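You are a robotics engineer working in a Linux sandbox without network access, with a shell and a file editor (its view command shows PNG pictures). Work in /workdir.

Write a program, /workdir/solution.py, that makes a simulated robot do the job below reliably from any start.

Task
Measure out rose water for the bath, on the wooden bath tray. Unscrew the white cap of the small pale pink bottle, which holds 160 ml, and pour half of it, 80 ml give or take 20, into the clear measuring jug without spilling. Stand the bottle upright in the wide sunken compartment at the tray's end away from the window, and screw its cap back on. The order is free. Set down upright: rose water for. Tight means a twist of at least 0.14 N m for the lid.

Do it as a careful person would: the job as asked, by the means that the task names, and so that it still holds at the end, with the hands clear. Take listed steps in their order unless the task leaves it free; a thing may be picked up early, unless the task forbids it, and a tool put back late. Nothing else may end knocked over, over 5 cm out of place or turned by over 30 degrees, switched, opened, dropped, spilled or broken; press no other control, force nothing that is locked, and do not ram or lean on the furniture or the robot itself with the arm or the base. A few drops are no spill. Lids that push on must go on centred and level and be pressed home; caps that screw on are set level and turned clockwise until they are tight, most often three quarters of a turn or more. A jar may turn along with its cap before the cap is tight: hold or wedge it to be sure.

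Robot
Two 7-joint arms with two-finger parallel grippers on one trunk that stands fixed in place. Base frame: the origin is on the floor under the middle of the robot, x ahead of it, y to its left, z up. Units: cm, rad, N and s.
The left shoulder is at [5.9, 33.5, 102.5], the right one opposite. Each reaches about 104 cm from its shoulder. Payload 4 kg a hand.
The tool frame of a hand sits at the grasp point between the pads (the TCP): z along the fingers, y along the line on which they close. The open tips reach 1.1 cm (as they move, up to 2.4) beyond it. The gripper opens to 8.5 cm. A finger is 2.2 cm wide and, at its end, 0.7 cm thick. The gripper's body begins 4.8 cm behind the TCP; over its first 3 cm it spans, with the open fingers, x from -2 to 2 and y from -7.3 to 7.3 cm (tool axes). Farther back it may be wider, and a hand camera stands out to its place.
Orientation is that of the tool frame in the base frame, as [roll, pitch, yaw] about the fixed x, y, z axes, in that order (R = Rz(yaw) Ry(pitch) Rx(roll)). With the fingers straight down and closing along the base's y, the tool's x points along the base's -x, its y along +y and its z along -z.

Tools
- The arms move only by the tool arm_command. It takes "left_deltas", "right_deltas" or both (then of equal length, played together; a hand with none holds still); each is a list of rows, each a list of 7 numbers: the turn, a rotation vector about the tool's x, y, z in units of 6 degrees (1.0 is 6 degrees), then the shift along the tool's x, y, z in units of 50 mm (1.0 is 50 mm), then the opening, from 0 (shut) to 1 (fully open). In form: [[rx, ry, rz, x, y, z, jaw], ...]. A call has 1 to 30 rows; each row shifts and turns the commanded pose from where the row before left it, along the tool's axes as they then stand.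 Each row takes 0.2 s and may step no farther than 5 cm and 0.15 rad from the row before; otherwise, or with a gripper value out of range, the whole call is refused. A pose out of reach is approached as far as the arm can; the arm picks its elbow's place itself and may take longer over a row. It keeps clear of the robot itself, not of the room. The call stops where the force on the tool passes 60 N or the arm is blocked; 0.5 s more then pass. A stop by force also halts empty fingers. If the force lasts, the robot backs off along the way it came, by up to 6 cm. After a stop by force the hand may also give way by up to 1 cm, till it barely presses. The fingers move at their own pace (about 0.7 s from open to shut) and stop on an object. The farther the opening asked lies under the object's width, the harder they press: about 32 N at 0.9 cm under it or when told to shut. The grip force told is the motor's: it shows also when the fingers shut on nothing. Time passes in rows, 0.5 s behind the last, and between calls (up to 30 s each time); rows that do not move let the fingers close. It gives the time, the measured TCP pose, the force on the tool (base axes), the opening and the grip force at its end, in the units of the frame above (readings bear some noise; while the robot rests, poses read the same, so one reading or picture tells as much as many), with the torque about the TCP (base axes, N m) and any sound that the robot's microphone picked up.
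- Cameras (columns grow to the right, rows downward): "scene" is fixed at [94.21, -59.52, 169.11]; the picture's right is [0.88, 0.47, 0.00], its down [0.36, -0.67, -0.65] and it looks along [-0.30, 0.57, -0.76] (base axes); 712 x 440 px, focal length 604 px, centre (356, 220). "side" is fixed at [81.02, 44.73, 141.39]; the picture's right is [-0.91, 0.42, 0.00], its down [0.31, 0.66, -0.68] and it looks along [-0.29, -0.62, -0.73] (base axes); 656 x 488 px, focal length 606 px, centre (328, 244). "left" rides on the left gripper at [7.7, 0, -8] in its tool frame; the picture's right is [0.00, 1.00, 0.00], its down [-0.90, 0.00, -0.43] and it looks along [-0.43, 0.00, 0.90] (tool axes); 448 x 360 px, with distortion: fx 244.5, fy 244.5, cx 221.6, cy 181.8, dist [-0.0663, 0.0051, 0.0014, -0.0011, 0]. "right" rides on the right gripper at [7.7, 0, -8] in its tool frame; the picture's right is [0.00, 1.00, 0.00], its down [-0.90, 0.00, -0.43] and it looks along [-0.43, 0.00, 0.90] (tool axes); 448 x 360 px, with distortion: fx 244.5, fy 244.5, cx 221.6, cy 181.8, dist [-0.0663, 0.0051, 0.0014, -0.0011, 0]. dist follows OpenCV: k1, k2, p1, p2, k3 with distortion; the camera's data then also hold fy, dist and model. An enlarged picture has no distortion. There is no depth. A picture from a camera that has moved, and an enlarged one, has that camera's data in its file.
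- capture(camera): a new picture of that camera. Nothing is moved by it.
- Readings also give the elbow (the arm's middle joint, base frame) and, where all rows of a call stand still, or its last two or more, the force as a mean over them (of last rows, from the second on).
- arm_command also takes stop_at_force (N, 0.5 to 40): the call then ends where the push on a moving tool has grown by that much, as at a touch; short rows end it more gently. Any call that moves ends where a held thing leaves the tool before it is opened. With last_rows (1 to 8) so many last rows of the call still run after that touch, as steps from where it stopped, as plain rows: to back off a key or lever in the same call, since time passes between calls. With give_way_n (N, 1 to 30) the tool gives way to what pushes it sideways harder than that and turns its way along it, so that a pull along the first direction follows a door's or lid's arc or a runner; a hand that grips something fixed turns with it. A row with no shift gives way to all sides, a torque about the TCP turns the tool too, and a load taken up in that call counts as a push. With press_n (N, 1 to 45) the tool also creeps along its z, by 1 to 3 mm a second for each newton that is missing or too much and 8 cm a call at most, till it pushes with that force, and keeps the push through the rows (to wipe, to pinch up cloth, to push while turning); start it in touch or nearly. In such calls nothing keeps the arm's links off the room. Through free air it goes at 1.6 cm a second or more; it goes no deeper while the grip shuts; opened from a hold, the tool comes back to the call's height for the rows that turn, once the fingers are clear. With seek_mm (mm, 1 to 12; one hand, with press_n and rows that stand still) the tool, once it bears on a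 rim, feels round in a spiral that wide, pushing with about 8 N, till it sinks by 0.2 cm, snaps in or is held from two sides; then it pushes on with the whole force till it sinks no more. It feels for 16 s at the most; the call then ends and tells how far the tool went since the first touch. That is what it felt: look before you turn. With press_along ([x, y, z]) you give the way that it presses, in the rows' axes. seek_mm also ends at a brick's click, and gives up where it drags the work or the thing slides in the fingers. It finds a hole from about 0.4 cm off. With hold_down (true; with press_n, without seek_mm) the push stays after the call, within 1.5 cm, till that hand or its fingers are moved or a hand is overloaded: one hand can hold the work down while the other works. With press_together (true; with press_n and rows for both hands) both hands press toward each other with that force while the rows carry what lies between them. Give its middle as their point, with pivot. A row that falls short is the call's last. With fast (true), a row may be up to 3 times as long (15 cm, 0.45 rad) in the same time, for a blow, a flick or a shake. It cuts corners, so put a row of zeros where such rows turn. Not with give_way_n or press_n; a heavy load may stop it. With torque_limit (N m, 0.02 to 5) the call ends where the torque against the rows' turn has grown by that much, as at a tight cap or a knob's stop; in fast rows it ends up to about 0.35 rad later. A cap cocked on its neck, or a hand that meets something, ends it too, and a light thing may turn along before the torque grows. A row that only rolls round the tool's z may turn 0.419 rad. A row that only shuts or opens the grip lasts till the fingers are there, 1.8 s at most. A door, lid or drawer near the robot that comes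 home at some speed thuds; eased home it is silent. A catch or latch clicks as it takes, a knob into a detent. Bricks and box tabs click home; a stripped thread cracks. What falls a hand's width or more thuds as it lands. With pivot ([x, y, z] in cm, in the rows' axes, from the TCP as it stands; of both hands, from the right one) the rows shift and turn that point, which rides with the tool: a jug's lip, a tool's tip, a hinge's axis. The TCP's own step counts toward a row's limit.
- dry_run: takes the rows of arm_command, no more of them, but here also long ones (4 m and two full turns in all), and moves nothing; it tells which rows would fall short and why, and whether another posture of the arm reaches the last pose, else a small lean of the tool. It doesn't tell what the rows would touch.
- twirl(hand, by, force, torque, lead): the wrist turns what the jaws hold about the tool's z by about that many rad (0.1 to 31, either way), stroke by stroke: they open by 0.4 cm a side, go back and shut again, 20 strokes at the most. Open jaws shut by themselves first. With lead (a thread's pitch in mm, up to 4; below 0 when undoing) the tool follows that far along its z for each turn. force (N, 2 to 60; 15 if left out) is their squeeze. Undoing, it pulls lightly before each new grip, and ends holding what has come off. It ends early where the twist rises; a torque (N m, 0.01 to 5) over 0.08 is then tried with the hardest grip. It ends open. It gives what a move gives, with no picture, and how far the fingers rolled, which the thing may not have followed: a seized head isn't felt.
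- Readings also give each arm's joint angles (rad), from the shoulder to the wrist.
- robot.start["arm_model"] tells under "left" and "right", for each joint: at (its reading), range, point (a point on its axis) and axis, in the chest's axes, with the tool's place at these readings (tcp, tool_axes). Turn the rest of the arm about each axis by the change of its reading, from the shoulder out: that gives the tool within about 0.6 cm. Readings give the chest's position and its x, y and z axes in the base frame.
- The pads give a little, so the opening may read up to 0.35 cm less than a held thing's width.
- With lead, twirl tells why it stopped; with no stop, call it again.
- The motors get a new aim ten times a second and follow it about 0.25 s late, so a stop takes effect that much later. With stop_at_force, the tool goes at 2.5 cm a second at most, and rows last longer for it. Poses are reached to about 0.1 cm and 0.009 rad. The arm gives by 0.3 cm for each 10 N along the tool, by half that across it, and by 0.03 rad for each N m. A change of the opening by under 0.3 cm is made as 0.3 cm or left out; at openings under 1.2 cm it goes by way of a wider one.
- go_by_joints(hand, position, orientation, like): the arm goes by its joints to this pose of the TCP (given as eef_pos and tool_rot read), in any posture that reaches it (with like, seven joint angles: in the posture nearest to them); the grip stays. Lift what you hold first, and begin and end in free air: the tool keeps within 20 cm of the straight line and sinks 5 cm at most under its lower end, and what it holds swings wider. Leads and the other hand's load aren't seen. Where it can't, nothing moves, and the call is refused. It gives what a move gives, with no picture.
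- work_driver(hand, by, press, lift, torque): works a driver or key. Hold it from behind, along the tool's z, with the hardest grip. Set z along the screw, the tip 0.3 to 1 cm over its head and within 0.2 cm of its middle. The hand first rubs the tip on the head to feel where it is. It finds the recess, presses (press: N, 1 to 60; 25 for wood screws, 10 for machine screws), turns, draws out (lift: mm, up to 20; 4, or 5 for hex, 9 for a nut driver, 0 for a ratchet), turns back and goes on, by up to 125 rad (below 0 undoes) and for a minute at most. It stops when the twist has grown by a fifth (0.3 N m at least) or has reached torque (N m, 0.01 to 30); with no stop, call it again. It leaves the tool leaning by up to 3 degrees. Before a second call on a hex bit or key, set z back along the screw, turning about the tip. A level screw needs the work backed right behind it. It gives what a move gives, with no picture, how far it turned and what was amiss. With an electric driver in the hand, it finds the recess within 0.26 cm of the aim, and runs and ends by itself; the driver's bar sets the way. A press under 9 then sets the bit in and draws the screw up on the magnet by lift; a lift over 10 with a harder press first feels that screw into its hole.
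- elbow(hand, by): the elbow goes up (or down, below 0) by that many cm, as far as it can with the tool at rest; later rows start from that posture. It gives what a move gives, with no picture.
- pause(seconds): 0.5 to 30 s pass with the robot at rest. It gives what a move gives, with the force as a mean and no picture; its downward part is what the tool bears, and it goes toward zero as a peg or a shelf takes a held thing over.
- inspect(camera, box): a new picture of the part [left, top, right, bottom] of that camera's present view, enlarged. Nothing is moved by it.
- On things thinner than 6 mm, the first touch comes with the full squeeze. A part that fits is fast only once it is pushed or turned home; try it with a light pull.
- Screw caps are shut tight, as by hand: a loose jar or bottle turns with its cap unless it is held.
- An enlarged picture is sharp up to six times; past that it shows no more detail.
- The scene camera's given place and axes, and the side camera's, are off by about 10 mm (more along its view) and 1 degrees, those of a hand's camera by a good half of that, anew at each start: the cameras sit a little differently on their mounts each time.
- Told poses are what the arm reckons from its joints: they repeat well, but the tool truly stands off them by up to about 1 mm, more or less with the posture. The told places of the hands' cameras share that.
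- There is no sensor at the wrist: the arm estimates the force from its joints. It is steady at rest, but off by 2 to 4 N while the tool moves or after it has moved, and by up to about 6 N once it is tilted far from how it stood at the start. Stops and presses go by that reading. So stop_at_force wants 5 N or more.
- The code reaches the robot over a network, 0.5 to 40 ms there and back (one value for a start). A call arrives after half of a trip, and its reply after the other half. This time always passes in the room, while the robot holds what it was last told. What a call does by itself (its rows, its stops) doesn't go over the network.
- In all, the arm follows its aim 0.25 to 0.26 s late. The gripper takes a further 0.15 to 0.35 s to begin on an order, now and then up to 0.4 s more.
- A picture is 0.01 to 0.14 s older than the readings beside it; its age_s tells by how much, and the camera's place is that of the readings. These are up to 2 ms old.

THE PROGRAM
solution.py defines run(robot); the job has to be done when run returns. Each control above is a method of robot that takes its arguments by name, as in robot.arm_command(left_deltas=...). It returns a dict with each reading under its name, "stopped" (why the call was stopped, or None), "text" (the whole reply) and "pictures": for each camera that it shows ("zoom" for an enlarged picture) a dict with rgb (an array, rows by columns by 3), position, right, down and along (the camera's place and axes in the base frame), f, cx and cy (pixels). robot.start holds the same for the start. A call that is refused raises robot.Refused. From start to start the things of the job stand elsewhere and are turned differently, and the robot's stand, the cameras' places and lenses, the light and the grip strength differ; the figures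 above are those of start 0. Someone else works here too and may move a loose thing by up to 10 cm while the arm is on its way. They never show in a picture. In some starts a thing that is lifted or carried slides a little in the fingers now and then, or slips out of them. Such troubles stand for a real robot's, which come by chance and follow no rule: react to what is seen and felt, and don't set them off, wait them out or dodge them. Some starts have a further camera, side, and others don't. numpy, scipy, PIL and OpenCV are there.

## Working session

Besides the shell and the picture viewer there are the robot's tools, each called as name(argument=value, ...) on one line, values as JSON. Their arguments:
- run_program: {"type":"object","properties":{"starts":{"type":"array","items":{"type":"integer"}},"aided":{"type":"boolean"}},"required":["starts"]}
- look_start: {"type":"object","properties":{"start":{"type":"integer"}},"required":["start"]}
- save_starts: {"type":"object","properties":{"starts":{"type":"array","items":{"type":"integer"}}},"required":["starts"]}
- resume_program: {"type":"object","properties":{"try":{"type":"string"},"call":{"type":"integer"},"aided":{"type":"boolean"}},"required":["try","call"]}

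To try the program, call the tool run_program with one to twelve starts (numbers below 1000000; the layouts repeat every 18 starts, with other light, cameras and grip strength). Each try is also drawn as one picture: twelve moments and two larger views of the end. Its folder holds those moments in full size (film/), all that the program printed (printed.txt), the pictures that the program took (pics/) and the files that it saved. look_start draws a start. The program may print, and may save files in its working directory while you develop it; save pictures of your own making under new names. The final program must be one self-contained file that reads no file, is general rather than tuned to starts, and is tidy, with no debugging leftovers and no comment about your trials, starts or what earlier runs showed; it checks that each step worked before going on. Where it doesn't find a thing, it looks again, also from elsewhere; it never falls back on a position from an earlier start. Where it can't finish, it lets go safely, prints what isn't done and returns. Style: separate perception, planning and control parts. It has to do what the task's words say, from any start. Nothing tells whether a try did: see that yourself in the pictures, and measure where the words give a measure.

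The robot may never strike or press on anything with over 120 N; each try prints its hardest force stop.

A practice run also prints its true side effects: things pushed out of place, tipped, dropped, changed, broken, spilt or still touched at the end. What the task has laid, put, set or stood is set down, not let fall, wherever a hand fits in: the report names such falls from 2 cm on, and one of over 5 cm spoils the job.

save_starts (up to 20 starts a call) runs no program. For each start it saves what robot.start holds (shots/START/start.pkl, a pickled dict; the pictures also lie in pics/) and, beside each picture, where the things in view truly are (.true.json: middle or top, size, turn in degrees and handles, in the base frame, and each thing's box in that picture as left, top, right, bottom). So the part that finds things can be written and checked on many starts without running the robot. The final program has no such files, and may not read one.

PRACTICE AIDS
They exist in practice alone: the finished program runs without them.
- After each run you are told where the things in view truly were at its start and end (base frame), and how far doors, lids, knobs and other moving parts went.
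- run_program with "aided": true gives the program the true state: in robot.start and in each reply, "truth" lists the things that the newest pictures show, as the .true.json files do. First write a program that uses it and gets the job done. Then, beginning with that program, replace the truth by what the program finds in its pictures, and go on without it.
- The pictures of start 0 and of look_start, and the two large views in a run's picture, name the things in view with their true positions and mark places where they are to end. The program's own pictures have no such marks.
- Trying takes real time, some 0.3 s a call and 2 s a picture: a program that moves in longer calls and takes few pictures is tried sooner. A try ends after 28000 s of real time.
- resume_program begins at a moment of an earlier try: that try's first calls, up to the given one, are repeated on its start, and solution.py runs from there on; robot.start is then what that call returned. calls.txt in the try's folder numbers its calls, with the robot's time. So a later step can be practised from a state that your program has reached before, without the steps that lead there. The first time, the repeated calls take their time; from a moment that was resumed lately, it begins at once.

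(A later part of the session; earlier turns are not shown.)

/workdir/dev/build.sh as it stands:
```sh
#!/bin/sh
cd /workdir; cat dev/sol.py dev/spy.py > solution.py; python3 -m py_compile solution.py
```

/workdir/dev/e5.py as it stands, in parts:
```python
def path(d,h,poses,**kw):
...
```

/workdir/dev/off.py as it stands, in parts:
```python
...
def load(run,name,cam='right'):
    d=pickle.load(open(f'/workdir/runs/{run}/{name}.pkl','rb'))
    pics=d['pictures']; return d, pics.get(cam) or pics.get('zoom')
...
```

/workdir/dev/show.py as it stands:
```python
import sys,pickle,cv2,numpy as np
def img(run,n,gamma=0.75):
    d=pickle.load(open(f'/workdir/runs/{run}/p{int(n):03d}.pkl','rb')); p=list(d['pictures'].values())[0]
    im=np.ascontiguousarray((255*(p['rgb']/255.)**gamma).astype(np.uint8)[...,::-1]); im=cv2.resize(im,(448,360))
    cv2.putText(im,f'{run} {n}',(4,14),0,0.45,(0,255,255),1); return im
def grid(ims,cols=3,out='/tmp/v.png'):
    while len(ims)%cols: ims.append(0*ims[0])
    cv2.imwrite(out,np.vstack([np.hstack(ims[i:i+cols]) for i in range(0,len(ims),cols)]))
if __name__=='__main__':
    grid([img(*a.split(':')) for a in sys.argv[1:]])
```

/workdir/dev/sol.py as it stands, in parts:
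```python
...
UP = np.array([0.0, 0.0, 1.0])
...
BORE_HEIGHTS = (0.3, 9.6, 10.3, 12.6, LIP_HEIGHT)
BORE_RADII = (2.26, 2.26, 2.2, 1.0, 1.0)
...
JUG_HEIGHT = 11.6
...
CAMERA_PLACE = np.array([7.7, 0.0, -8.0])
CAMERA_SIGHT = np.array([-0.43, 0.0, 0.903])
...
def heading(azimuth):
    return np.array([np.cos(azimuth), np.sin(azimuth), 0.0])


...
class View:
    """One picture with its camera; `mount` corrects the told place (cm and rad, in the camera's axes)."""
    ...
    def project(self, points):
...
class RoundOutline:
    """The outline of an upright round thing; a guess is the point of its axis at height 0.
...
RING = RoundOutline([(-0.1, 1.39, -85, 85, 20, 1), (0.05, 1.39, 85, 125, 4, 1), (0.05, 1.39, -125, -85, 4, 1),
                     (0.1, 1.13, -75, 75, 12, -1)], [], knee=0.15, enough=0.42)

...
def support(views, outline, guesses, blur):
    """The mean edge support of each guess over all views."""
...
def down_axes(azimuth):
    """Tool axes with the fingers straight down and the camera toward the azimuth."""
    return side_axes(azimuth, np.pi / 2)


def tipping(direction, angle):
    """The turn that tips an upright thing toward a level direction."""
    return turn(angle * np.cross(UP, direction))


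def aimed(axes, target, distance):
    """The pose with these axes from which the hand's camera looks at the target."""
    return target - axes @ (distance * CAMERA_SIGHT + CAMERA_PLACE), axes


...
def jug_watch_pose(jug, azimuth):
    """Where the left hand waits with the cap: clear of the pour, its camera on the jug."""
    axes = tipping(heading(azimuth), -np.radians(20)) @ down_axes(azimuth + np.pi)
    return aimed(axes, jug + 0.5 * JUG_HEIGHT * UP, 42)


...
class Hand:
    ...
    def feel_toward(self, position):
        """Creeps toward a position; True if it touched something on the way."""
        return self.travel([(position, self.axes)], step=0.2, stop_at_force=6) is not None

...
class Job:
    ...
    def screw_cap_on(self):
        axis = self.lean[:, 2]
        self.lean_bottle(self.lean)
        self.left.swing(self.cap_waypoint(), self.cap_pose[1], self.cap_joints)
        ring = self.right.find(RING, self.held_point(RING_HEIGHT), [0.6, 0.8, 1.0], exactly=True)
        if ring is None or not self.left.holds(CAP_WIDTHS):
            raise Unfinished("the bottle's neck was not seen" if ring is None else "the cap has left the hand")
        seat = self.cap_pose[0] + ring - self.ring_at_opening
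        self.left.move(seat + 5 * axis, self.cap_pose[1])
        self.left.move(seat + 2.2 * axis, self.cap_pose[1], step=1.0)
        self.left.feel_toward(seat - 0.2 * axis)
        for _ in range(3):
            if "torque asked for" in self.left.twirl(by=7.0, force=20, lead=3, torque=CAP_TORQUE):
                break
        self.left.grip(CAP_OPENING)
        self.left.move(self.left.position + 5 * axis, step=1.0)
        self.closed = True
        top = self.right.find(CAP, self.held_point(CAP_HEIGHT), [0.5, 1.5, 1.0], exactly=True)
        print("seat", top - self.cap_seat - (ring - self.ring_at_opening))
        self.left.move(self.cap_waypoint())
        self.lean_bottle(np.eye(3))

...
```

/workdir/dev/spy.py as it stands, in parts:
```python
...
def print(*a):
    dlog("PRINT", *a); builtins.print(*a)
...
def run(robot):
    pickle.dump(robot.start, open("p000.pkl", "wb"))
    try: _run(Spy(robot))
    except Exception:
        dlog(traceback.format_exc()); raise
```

View /tmp/v.png

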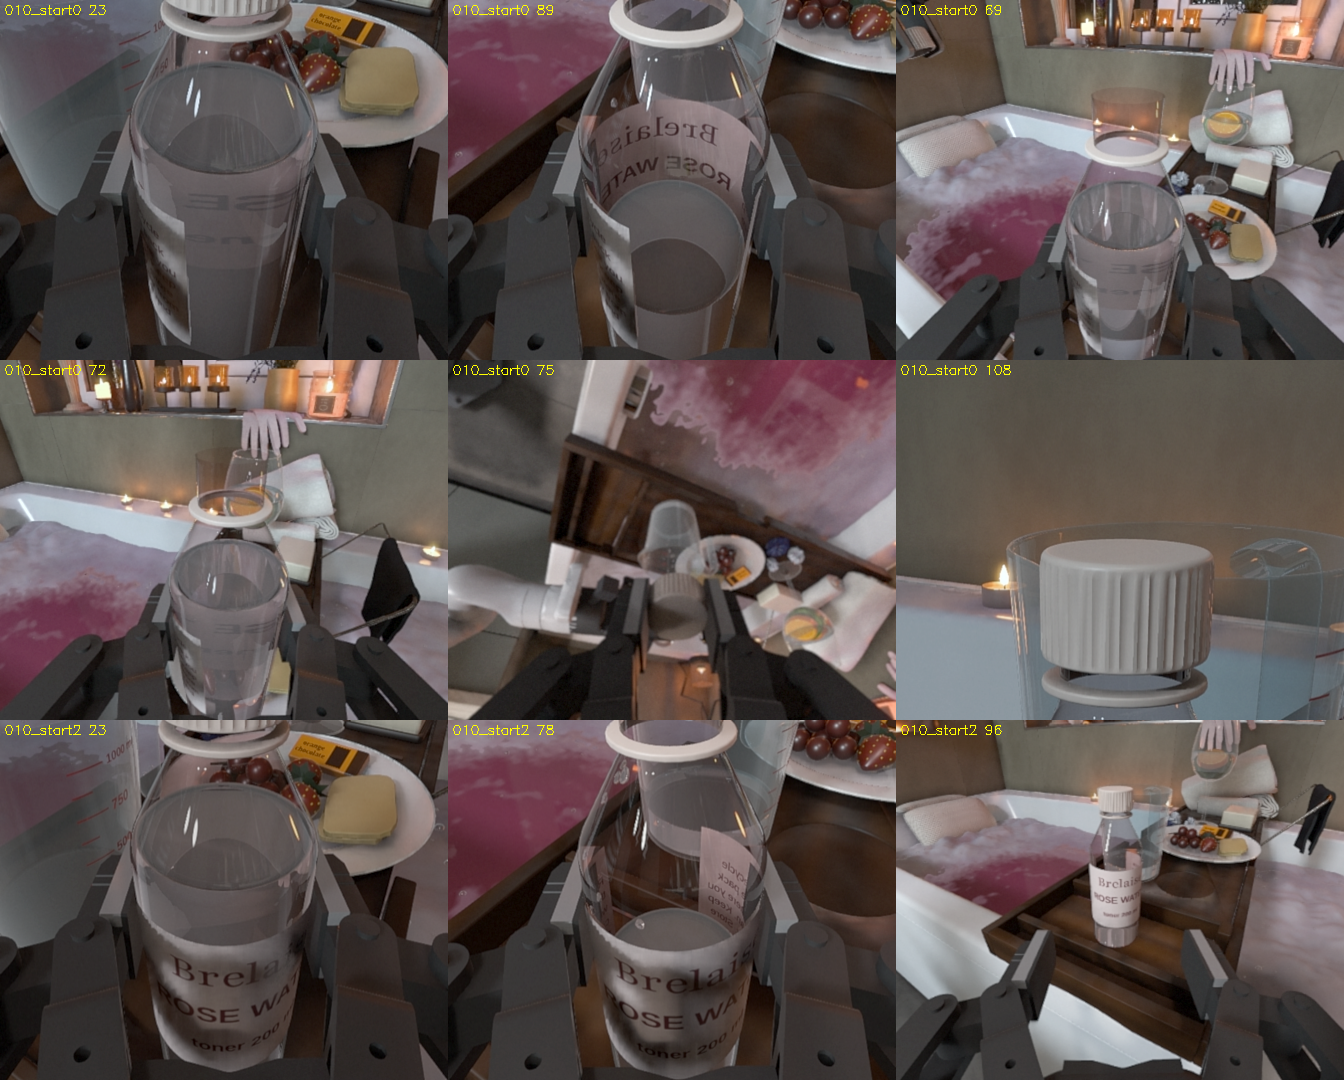

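```bash
cd /workdir && python3 - <<'E'
s=open('dev/sol.py').read()
s=s.replace("self.left.feel_toward(seat - 0.2 * axis)","self.left.feel_toward(seat - 1.0 * axis)")
s=s.replace("""    axes = tipping(heading(azimuth), -np.radians(20)) @ down_axes(azimuth + np.pi)
    return aimed(axes, jug + 0.5 * JUG_HEIGHT * UP, 42)""","""    axes = tipping(heading(azimuth), -np.radians(10)) @ down_axes(azimuth + np.pi)
    return aimed(axes, jug + JUG_HEIGHT * UP, 40)[0] - 7 * heading(azimuth), axes""")
s=s.replace("(0.1, 1.13, -75, 75, 12, -1)], [], knee=0.15, enough=0.42)","(0.1, 1.13, -75, 75, 12, -1)], [], knee=0.15, enough=0.35)")
open('dev/sol.py','w').write(s)
E
python3 - <<'E'
import sys,pickle; sys.path.insert(0,'/workdir/dev')
from sol import *
np.set_printoptions(precision=2, suppress=True, linewidth=220)
jug=np.array([80,6,58.8])
p,a=jug_watch_pose(jug,np.radians(-65)); print(p-jug)
cam=p+a@CAMERA_PLACE
for h in (0,11.6):
  for d in (-4.75,4.75):
    v=(jug+h*UP+d*heading(np.radians(-65))-cam)@a; print(h,d,182+244*(v@[-0.903,0,-0.43])/(v@CAMERA_SIGHT))
E
```

```text
[-8.98 19.25 37.64]
0 -4.75 158.45779305185502
0 4.75 194.31508522728015
11.6 -4.75 192.8239187693246
11.6 4.75 231.87117339936424
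```

```bash
cd /workdir && python3 - <<'E'
s=open('dev/sol.py').read()
s=s.replace("""    axes = tipping(heading(azimuth), -np.radians(10)) @ down_axes(azimuth + np.pi)
    return aimed(axes, jug + JUG_HEIGHT * UP, 40)[0] - 7 * heading(azimuth), axes""","""    axes = tipping(heading(azimuth), -np.radians(30)) @ down_axes(azimuth + np.pi)
    return aimed(axes, jug + (JUG_HEIGHT + 8) * UP, 33)""")
open('dev/sol.py','w').write(s)
E
dev/build.sh
```

```text
(no output)
```

run_program(starts=[1,4,7,8,9,15], aided=true)

```text
start 1: the program ran to its end; ended at 181 s after 97 calls; force stops 0; side effects: none; picture: runs/011_start1/film.png
truly, at the start (base frame, cm): rose water bottle middle [82.4, -3.0, 66.2], turned -166.0 degrees; measuring jug middle [86.2, 6.0, 64.6], turned 0.0 degrees; bath tray's end compartment top [73.0, 1.0, 57.0], turned -90.0 degrees; lid middle [82.4, -3.0, 73.1], turned -166.0 degrees
truly, at the end (base frame, cm): rose water bottle middle [72.7, 5.8, 64.4], turned 165.0 degrees; measuring jug middle [86.2, 6.0, 64.6], turned 0.0 degrees; bath tray's end compartment top [73.0, 1.0, 57.0], turned -90.0 degrees; lid middle [72.7, 5.8, 71.3], turned -175.0 degrees; strawberry middle [97.4, -2.4, 60.3], turned 70.0 degrees; bunch of grapes middle [98.8, 1.7, 60.9], turned -80.0 degrees; cheese slice middle [99.5, -6.3, 60.6], turned -78.0 degrees; cheese slice middle [99.5, -6.1, 60.2], turned -83.0 degrees; snack plate middle [99.8, -1.2, 59.8], turned -90.0 degrees; strawberry middle [102.0, -1.4, 60.3], turned -78.0 degrees
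truly, parts that move: wire book rest turns from 0 (shut) to 35 (open) degrees: -0 at the start, -0 to -0 on the way, -0 at the end
watch [0.17 0.56 0.57]
seat [ 0.14  0.12 -0.06]
[72.84  5.85 56.83]

start 4: the program ran to its end; ended at 123 s after 72 calls; force stops 0; side effects: rose water/cap is still touched; picture: runs/011_start4/film.png
truly, at the start (base frame, cm): rose water bottle middle [74.6, 0.2, 66.2], turned -70.0 degrees; measuring jug middle [76.2, 11.0, 64.6], turned 0.0 degrees; bath tray's end compartment top [63.0, 6.0, 57.0], turned -90.0 degrees; lid middle [74.6, 0.2, 73.1], turned -70.0 degrees
truly, at the end (base frame, cm): rose water bottle middle [64.1, 7.4, 64.4], turned -64.0 degrees; measuring jug middle [76.2, 11.0, 64.6], turned 0.0 degrees; bath tray's end compartment top [63.0, 6.0, 57.0], turned -90.0 degrees; lid middle [68.0, 25.2, 93.3], turned -167.0 degrees; strawberry middle [87.4, 2.6, 60.3], turned 70.0 degrees; cheese slice middle [89.5, -1.3, 60.6], turned -78.0 degrees; cheese slice middle [89.5, -1.1, 60.2], turned -83.0 degrees; bunch of grapes middle [88.8, 6.7, 60.9], turned -80.0 degrees; snack plate middle [89.8, 3.8, 59.8], turned -90.0 degrees
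truly, parts that move: wire book rest turns from 0 (shut) to 35 (open) degrees: -0 at the start, -0 to -0 on the way, -0 at the end
Not done: the right hand did not get where it was sent (out of reach)

start 7: the program ran to its end; ended at 184 s after 97 calls; force stops 0; side effects: none; picture: runs/011_start7/film.png
truly, at the start (base frame, cm): rose water bottle middle [75.6, -5.9, 66.2], turned 15.0 degrees; measuring jug middle [81.2, 6.0, 64.6], turned 0.0 degrees; bath tray's end compartment top [68.0, 1.0, 57.0], turned -90.0 degrees; lid middle [75.6, -5.9, 73.1], turned 15.0 degrees
truly, at the end (base frame, cm): rose water bottle middle [67.9, 1.1, 64.4], turned 15.0 degrees; measuring jug middle [81.2, 6.0, 64.6], turned 0.0 degrees; bath tray's end compartment top [68.0, 1.0, 57.0], turned -90.0 degrees; lid middle [67.9, 1.1, 71.3], turned 25.0 degrees; strawberry middle [92.4, -2.4, 60.3], turned 70.0 degrees; bunch of grapes middle [93.8, 1.7, 60.9], turned -80.0 degrees; cheese slice middle [94.5, -6.3, 60.6], turned -78.0 degrees; cheese slice middle [94.5, -6.1, 60.2], turned -83.0 degrees; snack plate middle [94.8, -1.2, 59.8], turned -90.0 degrees; strawberry middle [97.0, -1.4, 60.3], turned -78.0 degrees
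truly, parts that move: wire book rest turns from 0 (shut) to 35 (open) degrees: -0 at the start, -0 to -0 on the way, -0 at the end
watch [-0.   -0.28  1.04]
seat [0.03 0.05 0.  ]
[67.88  1.02 57.  ]

start 8: the program ran to its end; ended at 186 s after 97 calls; force stops 0; side effects: none; picture: runs/011_start8/film.png
truly, at the start (base frame, cm): rose water bottle middle [81.0, -3.7, 66.2], turned -6.0 degrees; measuring jug middle [81.2, 6.0, 64.6], turned 0.0 degrees; bath tray's end compartment top [68.0, 1.0, 57.0], turned -90.0 degrees; lid middle [81.0, -3.7, 73.1], turned -6.0 degrees
truly, at the end (base frame, cm): rose water bottle middle [67.7, 0.9, 64.4], turned -14.0 degrees; measuring jug middle [81.2, 6.0, 64.6], turned 0.0 degrees; bath tray's end compartment top [68.0, 1.0, 57.0], turned -90.0 degrees; lid middle [67.7, 0.9, 71.3], turned 6.0 degrees; strawberry middle [92.4, -2.4, 60.3], turned 70.0 degrees; cheese slice middle [94.5, -6.3, 60.6], turned -78.0 degrees; bunch of grapes middle [93.8, 1.7, 60.9], turned -80.0 degrees; cheese slice middle [94.5, -6.1, 60.2], turned -83.0 degrees; snack plate middle [94.8, -1.2, 59.8], turned -90.0 degrees; strawberry middle [97.0, -1.4, 60.3], turned -78.0 degrees
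truly, parts that move: wire book rest turns from 0 (shut) to 35 (open) degrees: -0 at the start, -0 to -0 on the way, -0 at the end
watch [-0.    0.86  0.12]
seat [-0.1  -0.04  0.  ]
[67.62  0.87 56.96]

start 9: the program crashed; ended at 210 s after 91 calls; force stops 0; side effects: rose water is still touched; picture: runs/011_start9/film.png
truly, at the start (base frame, cm): rose water bottle middle [85.6, -10.2, 66.2], turned -80.0 degrees; measuring jug middle [86.2, 1.0, 64.6], turned 0.0 degrees; bath tray's end compartment top [73.0, -4.0, 57.0], turned -90.0 degrees
truly, at the end (base frame, cm): rose water bottle middle [72.4, 1.1, 64.5], turned -75.0 degrees; measuring jug middle [86.2, 1.0, 64.6], turned 0.0 degrees; bath tray's end compartment top [73.0, -4.0, 57.0], turned -90.0 degrees; lid middle [72.1, 1.2, 71.4], turned -11.0 degrees; strawberry middle [97.4, -7.4, 60.3], turned 70.0 degrees; bunch of grapes middle [98.8, -3.3, 60.9], turned -80.0 degrees; snack plate middle [99.8, -6.2, 59.8], turned -90.0 degrees; cheese slice middle [99.5, -11.1, 60.2], turned -83.0 degrees; cheese slice middle [99.5, -11.3, 60.6], turned -78.0 degrees; strawberry middle [102.0, -6.4, 60.3], turned -78.0 degrees; chocolate bar middle [105.5, -7.3, 60.4], turned -101.0 degrees; bath tray middle [104.4, -4.0, 58.0], turned -90.0 degrees; crumpled wrapper middle [107.8, 3.6, 59.9], turned -80.0 degrees; crumpled tissue middle [110.4, -0.9, 60.4], turned -20.0 degrees; crumpled tissue middle [112.8, 3.8, 60.4], turned -60.0 degrees; orange slice middle [114.6, -2.5, 73.3], turned -97.0 degrees
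truly, parts that move: wire book rest turns from 0 (shut) to 35 (open) degrees: -0 at the start, -0 to -0 on the way, -0 at the end
watch [-0.12  1.63  1.57]
Traceback (most recent call last):
  File "solution.py", line 1033, in run
    try: _run(Spy(robot))
         ~~~~^^^^^^^^^^^^
  File "solution.py", line 969, in run
    job.do()
    ~~~~~~^^
  File "solution.py", line 689, in do
    self.screw_cap_on()
    ~~~~~~~~~~~~~~~~~^^
  File "solution.py", line 922, in screw_cap_on
    print("seat", top - self.cap_seat - (ring - self.ring_at_opening))
                  ~~~~^~~~~~~~~~~~~~~
TypeError: unsupported operand type(s) for -: 'float' and 'NoneType'

start 15: the program ran to its end; ended at 186 s after 97 calls; force stops 0; side effects: none; picture: runs/011_start15/film.png
truly, at the start (base frame, cm): rose water bottle middle [75.6, -6.6, 66.2], turned -64.0 degrees; measuring jug middle [81.2, 6.0, 64.6], turned 0.0 degrees; bath tray's end compartment top [68.0, 1.0, 57.0], turned -90.0 degrees; lid middle [75.8, -6.6, 73.2], turned -64.0 degrees
truly, at the end (base frame, cm): rose water bottle middle [68.0, 0.9, 64.4], turned -75.0 degrees; measuring jug middle [81.2, 6.0, 64.6], turned 0.0 degrees; bath tray's end compartment top [68.0, 1.0, 57.0], turned -90.0 degrees; lid middle [68.0, 0.9, 71.4], turned -54.0 degrees; strawberry middle [92.4, -2.4, 60.3], turned 70.0 degrees; cheese slice middle [94.5, -6.2, 60.6], turned -78.0 degrees; bunch of grapes middle [93.8, 1.7, 60.9], turned -80.0 degrees; cheese slice middle [94.5, -6.1, 60.2], turned -83.0 degrees; snack plate middle [94.8, -1.2, 59.8], turned -90.0 degrees; strawberry middle [97.0, -1.4, 60.3], turned -78.0 degrees
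truly, parts that move: wire book rest turns from 0 (shut) to 35 (open) degrees: -0 at the start, -0 to -0 on the way, -0 at the end
watch [0.75 0.84 0.69]
seat [-0.14  0.   -0.01]
[67.9  0.8 57. ]
```

```bash
cd /workdir; tail -22 runs/011_start4/log.txt | sed -e 's/ J\[.*y0//' | cut -c1-250; echo; grep -A28 "unscrew_cap>lean" runs/011_start9/log.txt | head -30| sed -e 's/ J\[.*y0//' | cut -c1-250; grep -E "twirl|screw_cap_on>feel" runs/011_start*/log.txt | sed -e 's/ J\[.*y0//;s/ q \[[^]]*\]//' | cut -c10-280
```

```text
58 measure_out>pour>lift>still_held>sight_bottle>find>look capture right  B[64.0, 7.4, 64.4]t1y-75 L[68.0, 25.2, 93.3]t29y-167
    search RING [60.86  6.03 72.2 ] off [-1.65 -0.6  -2.01] score 0.53  0.3s
59 t111.2 measure_out>pour>set_down>grip right [62.56, 6.49, 71.37] w 6.59 F [-2.5, -0.4, 0.4] q [ 0.48  1.51 -0.24  1.77  0.01 -1.58  0.24]  B[63.9, 7.5, 64.4]t0y-74 L[68.1, 25.2, 93.3]t29y-167 
60 t112.7 measure_out>pour>set_down right [62.56, 6.49, 71.4] w 6.59 F [-2.5, -0.4, 0.5] q [ 0.48  1.51 -0.24  1.77  0.01 -1.58  0.24]  B[63.9, 7.5, 64.4]t0y-74 L[68.1, 25.2, 93.3]t29y-167 
61 measure_out>pour>set_down>sight_bottle>find>look capture right  B[63.9, 7.5, 64.4]t0y-74 L[68.1, 25.2, 93.3]t29y-167
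    search RING [60.45  5.72 72.01] off [-0.41 -0.32  1.98] score 0.47  0.1s
62 t114.6 measure_out>pour>set_down>close_on_bottle>move>travel right [60.42, 5.65, 66.67] w 6.59 F [-2.0, -1.3, 0.6] q [ 0.49  1.63 -0.22  1.72  0.03 -1.65  0.23]  B[63.9, 7.5, 64.4]t0y-74 L[68.1, 25.2, 93.3]t29y-167 
63 t116.1 measure_out>pour>set_down>close_on_bottle>grip right [60.46, 5.62, 66.78] w 0.0 F [-3.3, -1.9, -0.5] q [ 0.49  1.62 -0.23  1.73  0.02 -1.64  0.23]  B[64.5, 7.9, 64.5]t4y-74 L[68.1, 25.2, 93.3]t29y-167 
64 measure_out>pour>set_down>close_on_bottle>sight_bottle>find>look capture right  B[64.5, 7.9, 64.5]t4y-74 L[68.1, 25.2, 93.3]t29y-167
    search RING [65.03  8.21 70.02] off [ 4.58  2.49 -2.  ] score 0.73  0.2s
65 measure_out>pour>set_down>close_on_bottle>sight_bottle>find>zoom inspect right  B[64.5, 7.9, 64.5]t4y-74 L[68.1, 25.2, 93.3]t29y-167
    search RING [64.84  8.1  70.15] off [-0.19 -0.11  0.14] score 0.61  0.1s
66 t117.9 measure_out>pour>set_down>back_off>grip right [60.47, 5.61, 66.79] w 6.63 F [-2.7, -2.0, -0.2] q [ 0.49  1.62 -0.23  1.73  0.02 -1.64  0.23]  B[64.1, 7.4, 64.4]t0y-64 L[68.1, 25.2, 93.3]t29y-167 
67 t120.2 measure_out>pour>set_down>back_off>move>travel right [49.31, -0.92, 68.34] w 6.63 F [-2.6, -0.5, -2.0] q [ 0.26  1.81 -0.43  2.07  0.32 -2.03  0.63]  B[64.1, 7.4, 64.4]t0y-64 L[68.0, 25.2, 93.3]t29y-166 
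68 t120.9 measure_out>pour>set_down>take_bottle>close_in>move>travel right [49.35, -0.67, 68.3] w 6.63 F [-2.4, -1.1, -0.6] q [ 0.27  1.81 -0.44  2.06  0.31 -2.03  0.63]  B[64.1, 7.4, 64.4]t0y-64 L[68.1, 25.2, 93.3]t29y-167 
69 measure_out>pour>set_down>take_bottle>close_in>sight_bottle>find>look capture right  B[64.1, 7.4, 64.4]t0y-64 L[68.1, 25.2, 93.3]t29y-167
    search RING [64.61  8.36 72.35] off [4.17 2.65 0.34] score 0.40  0.1s
70 measure_out>pour>set_down>take_bottle>close_in>sight_bottle>find>zoom inspect right  B[64.1, 7.4, 64.4]t0y-64 L[68.1, 25.2, 93.3]t29y-167
    search RING [66.23  9.25 72.04] off [ 1.61  0.89 -0.31] score 0.30 REJECTED 0.1s
71 t121.8 measure_out>pour>set_down>take_bottle>back_off>grip right [49.27, -0.68, 68.31] w 6.63 F [-2.3, -1.8, -1.0] q [ 0.27  1.81 -0.44  2.06  0.31 -2.03  0.63]  B[64.1, 7.4, 64.4]t0y-64 L[68.1, 25.2, 93.3]t29y-167 
72 t122.7 measure_out>pour>set_down>take_bottle>back_off>move>travel right [47.12, -1.97, 68.67] w 6.63 F [-1.5, 0.1, -1.5] q [ 0.14  1.92 -0.52  2.12  0.48 -2.05  0.85]  B[64.1, 7.4, 64.4]t0y-64 L[68.0, 25.2, 93.3]t29y-167 ["right hand out of reach,
PRINT Not done: the right hand did not get where it was sent (out of reach)

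37 t62.9 unscrew_cap>lean_bottle>move>travel right [72.41, 0.98, 64.77] w 4.64 F [0.7, 5.3, -0.7] q [ 0.3   1.67 -0.19  1.43  0.21 -1.38  0.22]  B[72.4, 0.9, 64.5]t3y-79 L[72.0, 1.2, 71.4]t3y-79 
38 unscrew_cap>find>look capture right  B[72.4, 0.9, 64.5]t3y-79 L[72.0, 1.2, 71.4]t3y-79
    search CAP [72.08  1.22 72.18] off [-0.04 -0.05  0.  ] score 0.54  0.1s
39 unscrew_cap>find>zoom inspect right  B[72.4, 1.0, 64.5]t3y-79 L[72.1, 1.2, 71.4]t3y-79
    search CAP [72.05  1.22 72.22] off [-0.03 -0.    0.04] score 0.45 REJECTED 0.1s
40 t66.2 unscrew_cap>centre_on_cap>move>travel left [68.89, 2.83, 84.23] w 5.85 F [0.0, 0.4, -0.3] q [ 0.32  1.13 -0.46  0.68  0.43  1.34  2.02]  B[72.4, 1.0, 64.5]t3y-79 L[72.1, 1.2, 71.4]t3y-79 
41 t67.8 unscrew_cap>centre_on_cap>move>travel left [71.89, 1.4, 76.07] w 5.85 F [1.9, 0.4, 0.3] q [ 0.37  1.34 -0.43  0.44  0.44  1.34  2.06]  B[72.4, 1.0, 64.5]t3y-79 L[72.1, 1.2, 71.4]t3y-79 
42 unscrew_cap>centre_on_cap>find>look capture left  B[72.4, 1.0, 64.5]t3y-79 L[72.1, 1.2, 71.4]t3y-79
    search CAP [71.3   1.25 74.01] off [-0.82 -0.02  1.84] score 0.71  0.1s
43 unscrew_cap>centre_on_cap>find>zoom inspect left  B[72.4, 1.0, 64.5]t3y-79 L[72.1, 1.2, 71.4]t3y-79
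    search CAP [71.44  1.33 73.91] off [ 0.14  0.09 -0.1 ] score 0.66  0.1s
44 t71.4 unscrew_cap>centre_on_cap>move>travel left [71.9, 1.39, 76.27] w 5.85 F [1.2, 0.3, -0.2] q [ 0.4   1.33 -0.25  0.44  0.24  1.34  0.54]  B[72.4, 1.0, 64.5]t3y-79 L[72.0, 1.2, 71.4]t3y-79 
45 t74.8 unscrew_cap>centre_on_cap>move>travel left [71.89, 1.44, 76.15] w 5.85 F [1.0, 0.3, -0.5] q [ 0.44  1.31 -0.04  0.48  0.04  1.31 -0.98]  B[72.4, 1.0, 64.5]t3y-79 L[72.1, 1.2, 71.4]t3y-79 
46 unscrew_cap>centre_on_cap>find>look capture left  B[72.4, 1.0, 64.5]t3y-79 L[72.1, 1.2, 71.4]t3y-79
    search CAP [72.4   1.05 73.85] off [ 0.28 -0.22  1.68] score 0.78  0.1s
47 unscrew_cap>centre_on_cap>find>zoom inspect left  B[72.4, 1.0, 64.5]t3y-79 L[72.1, 1.2, 71.4]t3y-79
    search CAP [72.43  1.06 73.87] off [0.03 0.01 0.02] score 0.73  0.1s
48 t77.1 unscrew_cap>move>travel left [72.01, 1.23, 72.58] w 5.85 F [2.3, 0.6, 0.0] q [ 0.44  1.35 -0.04  0.48  0.04  1.25 -0.98]  B[72.4, 1.0, 64.5]t3y-79 L[72.1, 1.2, 71.4]t3y-79 
49 t78.4 unscrew_cap>grip left [72.02, 1.23, 72.6] w 2.74 F [1.6, 0.5, 0.1] q [ 0.44  1.36 -0.04  0.47  0.04  1.26 -0.98]  B[72.4, 0.9, 64.5]t3y-79 L[72.1, 1.2, 71.4]t3y-79 
50 t99.6 unscrew_cap>twirl_off>twirl left [72.0, 1.24, 73.38] w 2.74 F [0.9, 1.0, 0.0] q [ 0.49  1.35  0.22  0.46 -0.22  1.29 -2.66]  B[72.4, 1.0, 64.5]t3y-79 L[72.0, 1.1, 72.2]t3y-159 ['fingers rolled: -4.887', 'strokes: 3', 'stopped: it has come of
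51 t101.1 unscrew_cap>move>travel left [71.71, 1.36, 78.4] w 2.74 F [0.6, 0.4, -1.9] q [ 0.49  1.28  0.22  0.46 -0.22  1.36 -2.66]  B[72.4, 1.0, 64.5]t3y-79 L[71.8, 1.3, 77.2]t3y-159 
52 unscrew_cap>find>look capture right  B[72.4, 1.0, 64.5]t3y-79 L[71.8, 1.3, 77.2]t3y-159
    search RING [72.76  1.68 69.77] off [ 0.55  0.47 -0.31] score 0.66  0.1s
53 unscrew_cap>find>zoom inspect right  B[72.4, 1.0, 64.5]t3y-79 L[71.8, 1.3, 77.2]t3y-159
    search RING [72.65  1.59 69.84] off [-0.11 -0.09  0.07] score 0.60  0.1s
54 t103.7 unscrew_cap>move>travel left [64.9, 12.19, 88.44] w 2.74 F [1.5, 0.2, -0.7] q [ 0.44  0.85  0.22  1.09 -0.19  1.17 -2.49]  B[72.4, 1.0, 64.5]t3y-79 L[65.0, 12.1, 87.3]t3y-159 
55 t104.4 unscrew_cap>lean_bottle>move>travel right [72.63, 0.9, 64.72] w 4.64 F [-0.1, 6.2, 0.0] q [ 0.29  1.66 -0.2   1.43  0.22 -1.35  0.19]  B[72.6, 0.9, 64.4]t1y-79 L[65.0, 12.0, 87.2]t3y-159 
56 t106.8 measure_out>swing left [77.88, 15.77, 94.03] w 2.7 F [0.7, 0.2, -0.5] q [ 0.04  0.96 -0.01  0.8  -0.49  1.16 -1.91]  B[72.6, 0.9, 64.5]t1y-79 L[78.0, 15.4, 93.5]t30y-166 
57 t110.5 measure_out>pour>lift>travel right [72.71, 0.84, 79.72] w 4.64 F [0.5, 5.9, -3.1] q [ 0.26  1.31 -0.24  1.74  0.17 -1.3   0.21]  B[72.6, 0.8, 79.4]t1y-79 L[78.0, 15.4, 93.5]t30y-166 
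58 measure_out>pour>lift>still_held>sight_bottle>find>look capture right  B[72.6, 0.8, 79.4]t1y-79 L[78.0, 15.4, 93.5]t30y-166
start1/log.txt:50 t95.4 unscrew_cap>twirl_off>twirl left [72.49, 6.02, 73.37] w 2.72 F [0.1, -1.0, 0.4]  B[72.5, 5.9, 64.4]t0y178 L[72.5, 6.0, 72.1]t0y98 ['fingers rolled: -4.887', 'strokes: 3', 'stopped: it has come off its thread and is still held']
start1/log.txt:85 t151.2 screw_cap_on>feel_toward>travel left [72.53, 5.77, 72.9] w 2.72 F [-0.9, 0.7, 2.5]  B[72.5, 5.7, 64.4]t0y169 L[72.5, 5.7, 71.7]t0y100 ["stopped in row 16 (left hand): the force on the tool changed by as much as was asked; the commanded pose now l
start1/log.txt:86 t170.0 screw_cap_on>twirl left [72.63, 5.64, 72.59] w 4.13 F [1.3, -0.4, 1.3]  B[72.7, 5.8, 64.4]t0y165 L[72.6, 5.8, 71.4]t0y-175 ['fingers rolled: 4.747', 'strokes: 3', 'stopped: the twist at the wrist rose to the torque asked for']
start15/log.txt:50 t98.5 unscrew_cap>twirl_off>twirl left [67.74, 0.96, 73.44] w 2.72 F [1.5, 0.1, -1.2]  B[67.8, 0.9, 64.4]t0y-66 L[67.8, 0.9, 72.2]t1y-136 ['fingers rolled: -5.061', 'strokes: 3', 'stopped: it has come off its thread and is still held']
start15/log.txt:85 t156.0 screw_cap_on>feel_toward>travel left [67.95, 1.05, 72.9] w 2.72 F [1.6, -0.7, 0.3]  B[68.0, 1.0, 64.4]t0y-67 L[68.0, 1.0, 71.7]t0y-136 ["stopped in row 16 (left hand): the force on the tool changed by as much as was asked; the commanded pose now
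start15/log.txt:86 t175.1 screw_cap_on>twirl left [67.97, 0.93, 72.58] w 4.11 F [1.3, 0.9, -0.1]  B[68.0, 0.9, 64.4]t0y-75 L[67.9, 0.9, 71.4]t0y-54 ['fingers rolled: 4.747', 'strokes: 3', 'stopped: the twist at the wrist rose to the torque asked for']
start4/log.txt:50 t98.7 unscrew_cap>twirl_off>twirl left [62.85, 6.66, 73.49] w 2.72 F [0.2, 0.1, -1.7]  B[62.8, 6.6, 64.4]t0y-74 L[62.9, 6.6, 72.2]t1y-124 ['fingers rolled: -5.411', 'strokes: 3', 'stopped: it has come off its thread and is still held']
start7/log.txt:50 t97.4 unscrew_cap>twirl_off>twirl left [67.81, 0.84, 73.4] w 2.77 F [-0.7, -0.2, -0.2]  B[67.9, 1.0, 64.4]t0y14 L[67.9, 0.9, 72.2]t0y-65 ['fingers rolled: -4.887', 'strokes: 3', 'stopped: it has come off its thread and is still held']
start7/log.txt:85 t154.4 screw_cap_on>feel_toward>travel left [67.84, 0.94, 72.84] w 2.77 F [1.2, 0.1, 3.2]  B[67.9, 1.0, 64.4]t0y15 L[67.9, 1.0, 71.7]t0y-65 ["stopped in row 16 (left hand): the force on the tool changed by as much as was asked; the commanded pose now li
start7/log.txt:86 t173.7 screw_cap_on>twirl left [67.92, 0.9, 72.55] w 4.1 F [-0.9, 0.1, 1.1]  B[67.9, 1.0, 64.4]t0y15 L[67.9, 1.0, 71.4]t0y24 ['fingers rolled: 4.747', 'strokes: 3', 'stopped: the twist at the wrist rose to the torque asked for']
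start8/log.txt:50 t99.8 unscrew_cap>twirl_off>twirl left [67.78, 0.92, 73.35] w 2.72 F [-0.5, 0.5, -0.3]  B[67.9, 1.0, 64.4]t0y-6 L[67.8, 0.9, 72.2]t0y-75 ['fingers rolled: -5.061', 'strokes: 3', 'stopped: it has come off its thread and is still held']
start8/log.txt:85 t156.4 screw_cap_on>feel_toward>travel left [67.82, 0.96, 72.81] w 2.72 F [-1.6, 2.2, 4.8]  B[67.8, 1.0, 64.4]t0y-6 L[67.9, 1.0, 71.6]t0y-75 
start8/log.txt:86 t175.5 screw_cap_on>twirl left [67.76, 0.94, 72.57] w 4.13 F [-0.2, 0.8, 0.0]  B[67.7, 1.0, 64.4]t0y-14 L[67.7, 1.0, 71.4]t0y6 ['fingers rolled: 4.747', 'strokes: 3', 'stopped: the twist at the wrist rose to the torque asked for']
start9/log.txt:50 t99.6 unscrew_cap>twirl_off>twirl left [72.0, 1.24, 73.38] w 2.74 F [0.9, 1.0, 0.0]  B[72.4, 1.0, 64.5]t3y-79 L[72.0, 1.1, 72.2]t3y-159 ['fingers rolled: -4.887', 'strokes: 3', 'stopped: it has come off its thread and is still held']
start9/log.txt:85 t155.8 screw_cap_on>feel_toward>travel left [71.93, 1.12, 73.03] w 2.7 F [1.4, 0.7, 2.1]  B[72.4, 1.1, 64.5]t3y-75 L[71.9, 1.1, 72.7]t3y-152 ["stopped in row 17 (left hand): the force on the tool changed by as much as was asked; the commanded pose now l
start9/log.txt:86 t179.2 screw_cap_on>twirl left [72.04, 1.31, 72.47] w 4.07 F [0.3, 1.3, 0.3]  B[72.4, 1.1, 64.5]t3y-75 L[72.1, 1.2, 71.6]t3y167 ['fingers rolled: 6.999', 'strokes: 3']
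start9/log.txt:87 t207.2 screw_cap_on>twirl left [72.0, 1.3, 72.27] w 4.07 F [0.9, 0.7, 1.0]  B[72.4, 1.1, 64.5]t3y-75 L[72.1, 1.2, 71.4]t3y-11 ['fingers rolled: 2.862', 'strokes: 4', 'stopped: the twist at the wrist rose to the torque asked for']
```

```bash
cd /workdir; grep -E "^5[4-8] " runs/011_start4/log.txt | sed -e 's/ J\[.*y0//' | cut -c1-600; cat runs/011_start4/printed.txt; for s in 1 4 7 8 9 15; do echo == $s; grep -E "lift>travel|carry_to_spot>travel" runs/011_start$s/log.txt | sed -e 's/ [LJ]\[.*y0//;s/ q \[[^]]*\]//' | cut -c1-200; done; python3 dev/show.py 011_start4:58 011_start4:61 011_start4:64 011_start4:69 011_start9:39 011_start9:60
```

```text
54 t102.8 unscrew_cap>move>travel left [55.81, 17.75, 88.51] w 2.72 F [-1.3, 0.5, -0.1] q [ 0.61  0.69  0.55  1.49 -0.4   1.07 -2.76]  B[62.8, 6.6, 64.4]t0y-74 L[55.8, 17.7, 87.3]t1y-124 
55 t103.5 unscrew_cap>lean_bottle>move>travel right [62.67, 6.42, 64.69] w 4.6 F [-3.2, -0.6, -2.0] q [ 0.49  1.66 -0.22  1.61  0.03 -1.57  0.22]  B[62.8, 6.6, 64.4]t0y-74 L[55.9, 17.7, 87.2]t1y-124 
56 t107.8 measure_out>swing left [67.77, 25.87, 94.32] w 2.72 F [-2.6, -0.3, -1.2] q [-0.04  0.7   0.15  1.31 -0.68  1.08 -1.54]  B[62.8, 6.6, 64.4]t0y-74 L[68.1, 25.3, 93.2]t29y-167 
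57 t109.6 measure_out>pour>lift>travel right [62.58, 6.46, 71.45] w 3.55 F [-3.0, 0.7, -2.4] q [ 0.47  1.51 -0.24  1.77  0.01 -1.57  0.24]  B[64.0, 7.4, 64.4]t1y-75 L[68.0, 25.2, 93.3]t29y-167 ['stopped in row 8 (right hand): the held thing left the tool; the commanded pose is now the measured one']
58 measure_out>pour>lift>still_held>sight_bottle>find>look capture right  B[64.0, 7.4, 64.4]t1y-75 L[68.0, 25.2, 93.3]t29y-167
Not done: the right hand did not get where it was sent (out of reach)
== 1
24 t45.4 stand_at_spot>carry_to_spot>lift>travel right [82.69, -3.03, 68.24] w 4.72 F [2.9, 1.2, -3.6]  B[82.5, -3.1, 68.1]t0y-167 
26 t49.7 stand_at_spot>carry_to_spot>travel right [72.77, 5.97, 68.28] w 4.72 F [1.7, 1.2, -1.8]  B[72.5, 5.9, 68.1]t0y178 
57 t106.6 measure_out>pour>lift>travel right [72.75, 5.88, 79.52] w 4.72 F [1.0, 1.9, -2.5]  B[72.4, 5.8, 79.3]t0y174 
== 4
24 t45.7 stand_at_spot>carry_to_spot>lift>travel right [74.41, 0.03, 68.49] w 4.67 F [-2.0, -1.3, -3.1]  B[74.6, 0.2, 68.2]t0y-69 
26 t49.9 stand_at_spot>carry_to_spot>travel right [62.68, 6.29, 68.47] w 4.67 F [-2.5, -2.2, -1.0]  B[62.8, 6.5, 68.2]t0y-70 
57 t109.6 measure_out>pour>lift>travel right [62.58, 6.46, 71.45] w 3.55 F [-3.0, 0.7, -2.4]  B[64.0, 7.4, 64.4]t1y-75 ['stopped in row 8 (right hand): the held thing left the tool; the commanded pose
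== 7
24 t46.8 stand_at_spot>carry_to_spot>lift>travel right [75.63, -5.96, 68.48] w 4.61 F [0.8, 0.8, -3.5]  B[75.6, -6.0, 68.2]t0y15 
26 t51.2 stand_at_spot>carry_to_spot>travel right [67.89, 1.13, 68.54] w 4.61 F [1.3, 1.1, -0.6]  B[67.8, 1.1, 68.2]t0y15 
57 t109.0 measure_out>pour>lift>travel right [67.89, 1.03, 79.66] w 4.61 F [1.0, 1.4, -2.0]  B[67.9, 1.0, 79.5]t0y14 
== 8
24 t46.8 stand_at_spot>carry_to_spot>lift>travel right [80.91, -3.84, 68.4] w 4.74 F [-3.6, 0.2, -2.8]  B[81.0, -3.7, 68.2]t0y-6 
26 t51.3 stand_at_spot>carry_to_spot>travel right [67.7, 0.83, 68.47] w 4.74 F [-3.4, 2.3, -2.1]  B[67.8, 0.9, 68.2]t0y-5 
57 t111.4 measure_out>pour>lift>travel right [67.56, 0.82, 79.67] w 4.74 F [-1.6, -0.1, -3.4]  B[67.7, 0.9, 79.5]t1y-6 
== 9
24 t47.8 stand_at_spot>carry_to_spot>lift>travel right [85.71, -10.17, 68.43] w 4.64 F [0.8, 6.2, -3.7]  B[85.6, -10.2, 68.1]t0y-80 
26 t52.2 stand_at_spot>carry_to_spot>travel right [72.77, 0.83, 68.48] w 4.64 F [0.8, 5.9, -1.3]  B[72.7, 0.8, 68.1]t0y-80 
57 t110.5 measure_out>pour>lift>travel right [72.71, 0.84, 79.72] w 4.64 F [0.5, 5.9, -3.1]  B[72.6, 0.8, 79.4]t1y-79 
== 15
24 t45.8 stand_at_spot>carry_to_spot>lift>travel right [75.9, -6.67, 68.45] w 4.73 F [1.1, 0.7, -4.2]  B[75.7, -6.8, 68.1]t1y-65 
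26 t50.0 stand_at_spot>carry_to_spot>travel right [67.98, 1.11, 68.42] w 4.73 F [0.0, -0.3, -2.4]  B[67.8, 1.0, 68.1]t0y-66 
57 t110.5 measure_out>pour>lift>travel right [67.84, 0.93, 79.75] w 4.73 F [1.3, 0.0, -2.8]  B[67.9, 0.9, 79.5]t0y-66 
```

View /tmp/v.png

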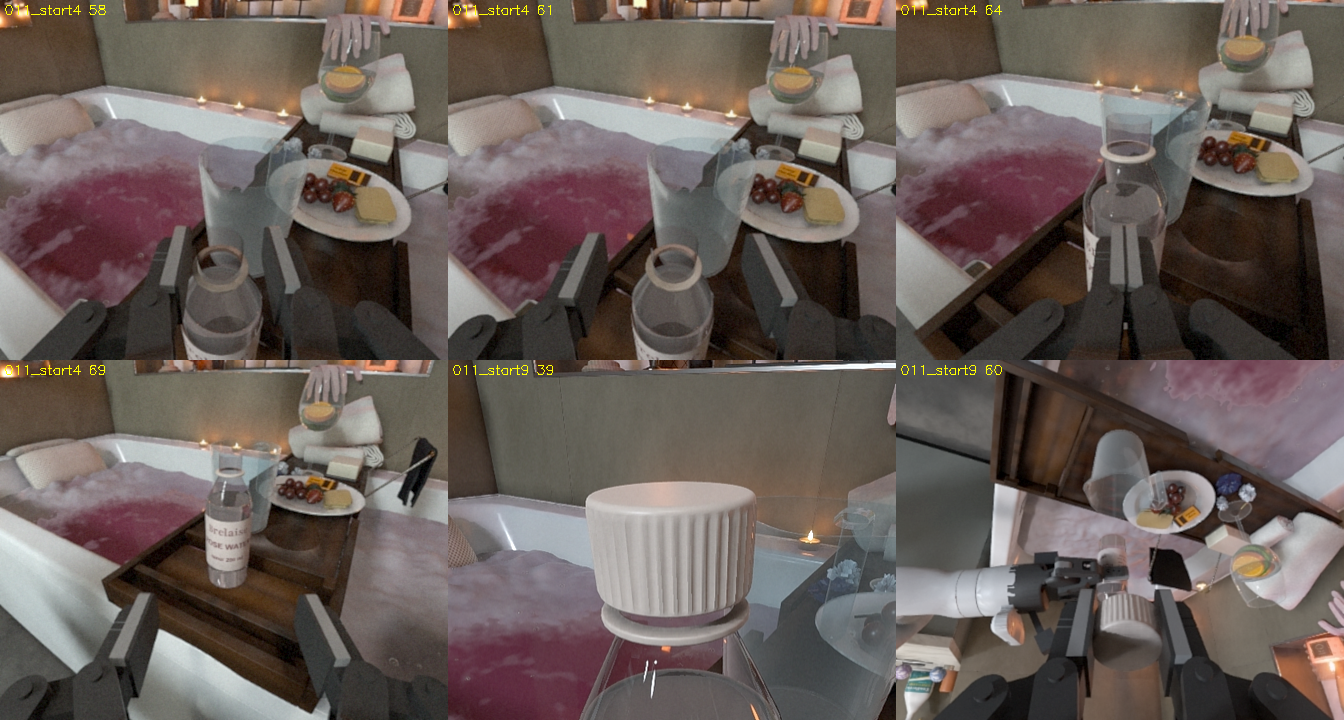

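```bash
cd /workdir; cat > dev/data.py <<'E'
import sys,pickle,glob,time; sys.path.insert(0,'/workdir/dev')
import sol
from sol import *
np.set_printoptions(precision=2, suppress=True, linewidth=220)
def items(pattern,where,kind=None):
    for f in sorted(glob.glob(f'/workdir/runs/{pattern}/p[0-9][0-9][0-9].pkl')):
        if f.endswith('p000.pkl'): continue
        d=pickle.load(open(f,'rb'))
        if all(w in d['where'] for w in where.split('&')):
            d['name']=f.split('/')[-2]+':'+f[-7:-4]
            d['view']=View(list(d['pictures'].values())[0],d['mount'])
            d['T']={t['name']:t for t in d.get('truth') or []}
            yield d
def canvas(v,gamma=0.75): return np.ascontiguousarray((255*(v.rgb/255.)**gamma).astype(np.uint8)[...,::-1])
def draw(im,v,O,g,col=(0,255,0)):
    for q in v.project(O(np.array(g,float)[None],v.position)[0][0]):
        if np.abs(q).max()<5000: cv2.circle(im,(int(q[0]*16),int(q[1]*16)),16,col,-1,cv2.LINE_AA,4)
    return im
def grid(ims,cols=3,size=(448,360),out='/tmp/v.png'):
    ims=[cv2.resize(i,size,interpolation=cv2.INTER_AREA) for i in ims]
    while len(ims)%cols: ims.append(0*ims[0])
    cv2.imwrite(out,np.vstack([np.hstack(ims[i:i+cols]) for i in range(0,len(ims),cols)]))
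def label(im,t): cv2.putText(im,t,(4,16),0,0.55,(0,255,255),1); return im
E
cat > /tmp/t5.py <<'E'
import sys; sys.path.insert(0,'/workdir/dev')
from data import *
ims=[]
for d in items('01[01]_*','read_amount>zoom'):
    v=d['view'];foot=d['foot']
    hs=np.arange(3,12.3,0.04)
    sc=np.array([support([v],RoundOutline([(0,np.interp(h,BORE_HEIGHTS,BORE_RADII),115,245,40,0)],[],0.08,0),(foot+h*UP)[None],1.5)[0] for h in hs])
    pk=[i for i in range(1,len(hs)-1) if sc[i]==sc[max(0,i-8):i+9].max()]
    pk.sort(key=lambda i:-sc[i])
    print(d['name'],[(round(hs[i],2).item(),round(sc[i],2).item()) for i in pk[:4]])
    if 'measure' in d['where']:
        im=canvas(v)
        for i,c in zip(pk[:2],[(0,255,0),(0,0,255)]): draw(im,v,RoundOutline([(0,2.26,115,245,14,0)],[],0.08,0),foot+hs[i]*UP,c)
        ims.append(label(im,d['name']))
grid(ims)
E
python3 /tmp/t5.py
```

```text
010_start0:023 [(10.44, 0.72), (11.88, 0.52), (5.52, 0.29), (8.28, 0.23)]
010_start0:089 [(9.0, 0.73), (5.24, 0.72), (6.52, 0.61), (11.44, 0.47)]
010_start2:023 [(10.48, 0.73), (11.68, 0.63), (4.12, 0.23), (6.0, 0.23)]
010_start2:078 [(5.16, 0.8), (11.56, 0.62), (12.12, 0.43), (7.76, 0.38)]
011_start1:023 [(10.44, 0.67), (11.92, 0.52), (5.68, 0.22), (8.24, 0.21)]
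011_start1:078 [(8.96, 0.79), (5.36, 0.65), (6.48, 0.53), (11.52, 0.51)]
011_start15:023 [(10.4, 0.7), (10.92, 0.51), (12.0, 0.5), (11.6, 0.47)]
011_start15:078 [(5.4, 0.8), (10.96, 0.5), (11.56, 0.43), (9.08, 0.42)]
011_start4:023 [(10.48, 0.79), (11.6, 0.53), (12.04, 0.45), (4.64, 0.32)]
011_start7:023 [(10.48, 0.6), (11.88, 0.53), (11.24, 0.41), (4.28, 0.38)]
011_start7:078 [(5.36, 0.7), (8.96, 0.6), (10.96, 0.5), (11.84, 0.42)]
011_start8:023 [(10.48, 0.73), (11.2, 0.52), (11.84, 0.42), (4.08, 0.27)]
011_start8:078 [(5.36, 0.71), (9.0, 0.52), (11.24, 0.46), (10.32, 0.43)]
011_start9:023 [(10.44, 0.72), (12.2, 0.46), (11.24, 0.44), (3.48, 0.4)]
011_start9:078 [(5.2, 0.82), (11.24, 0.46), (11.84, 0.43), (7.96, 0.35)]
```

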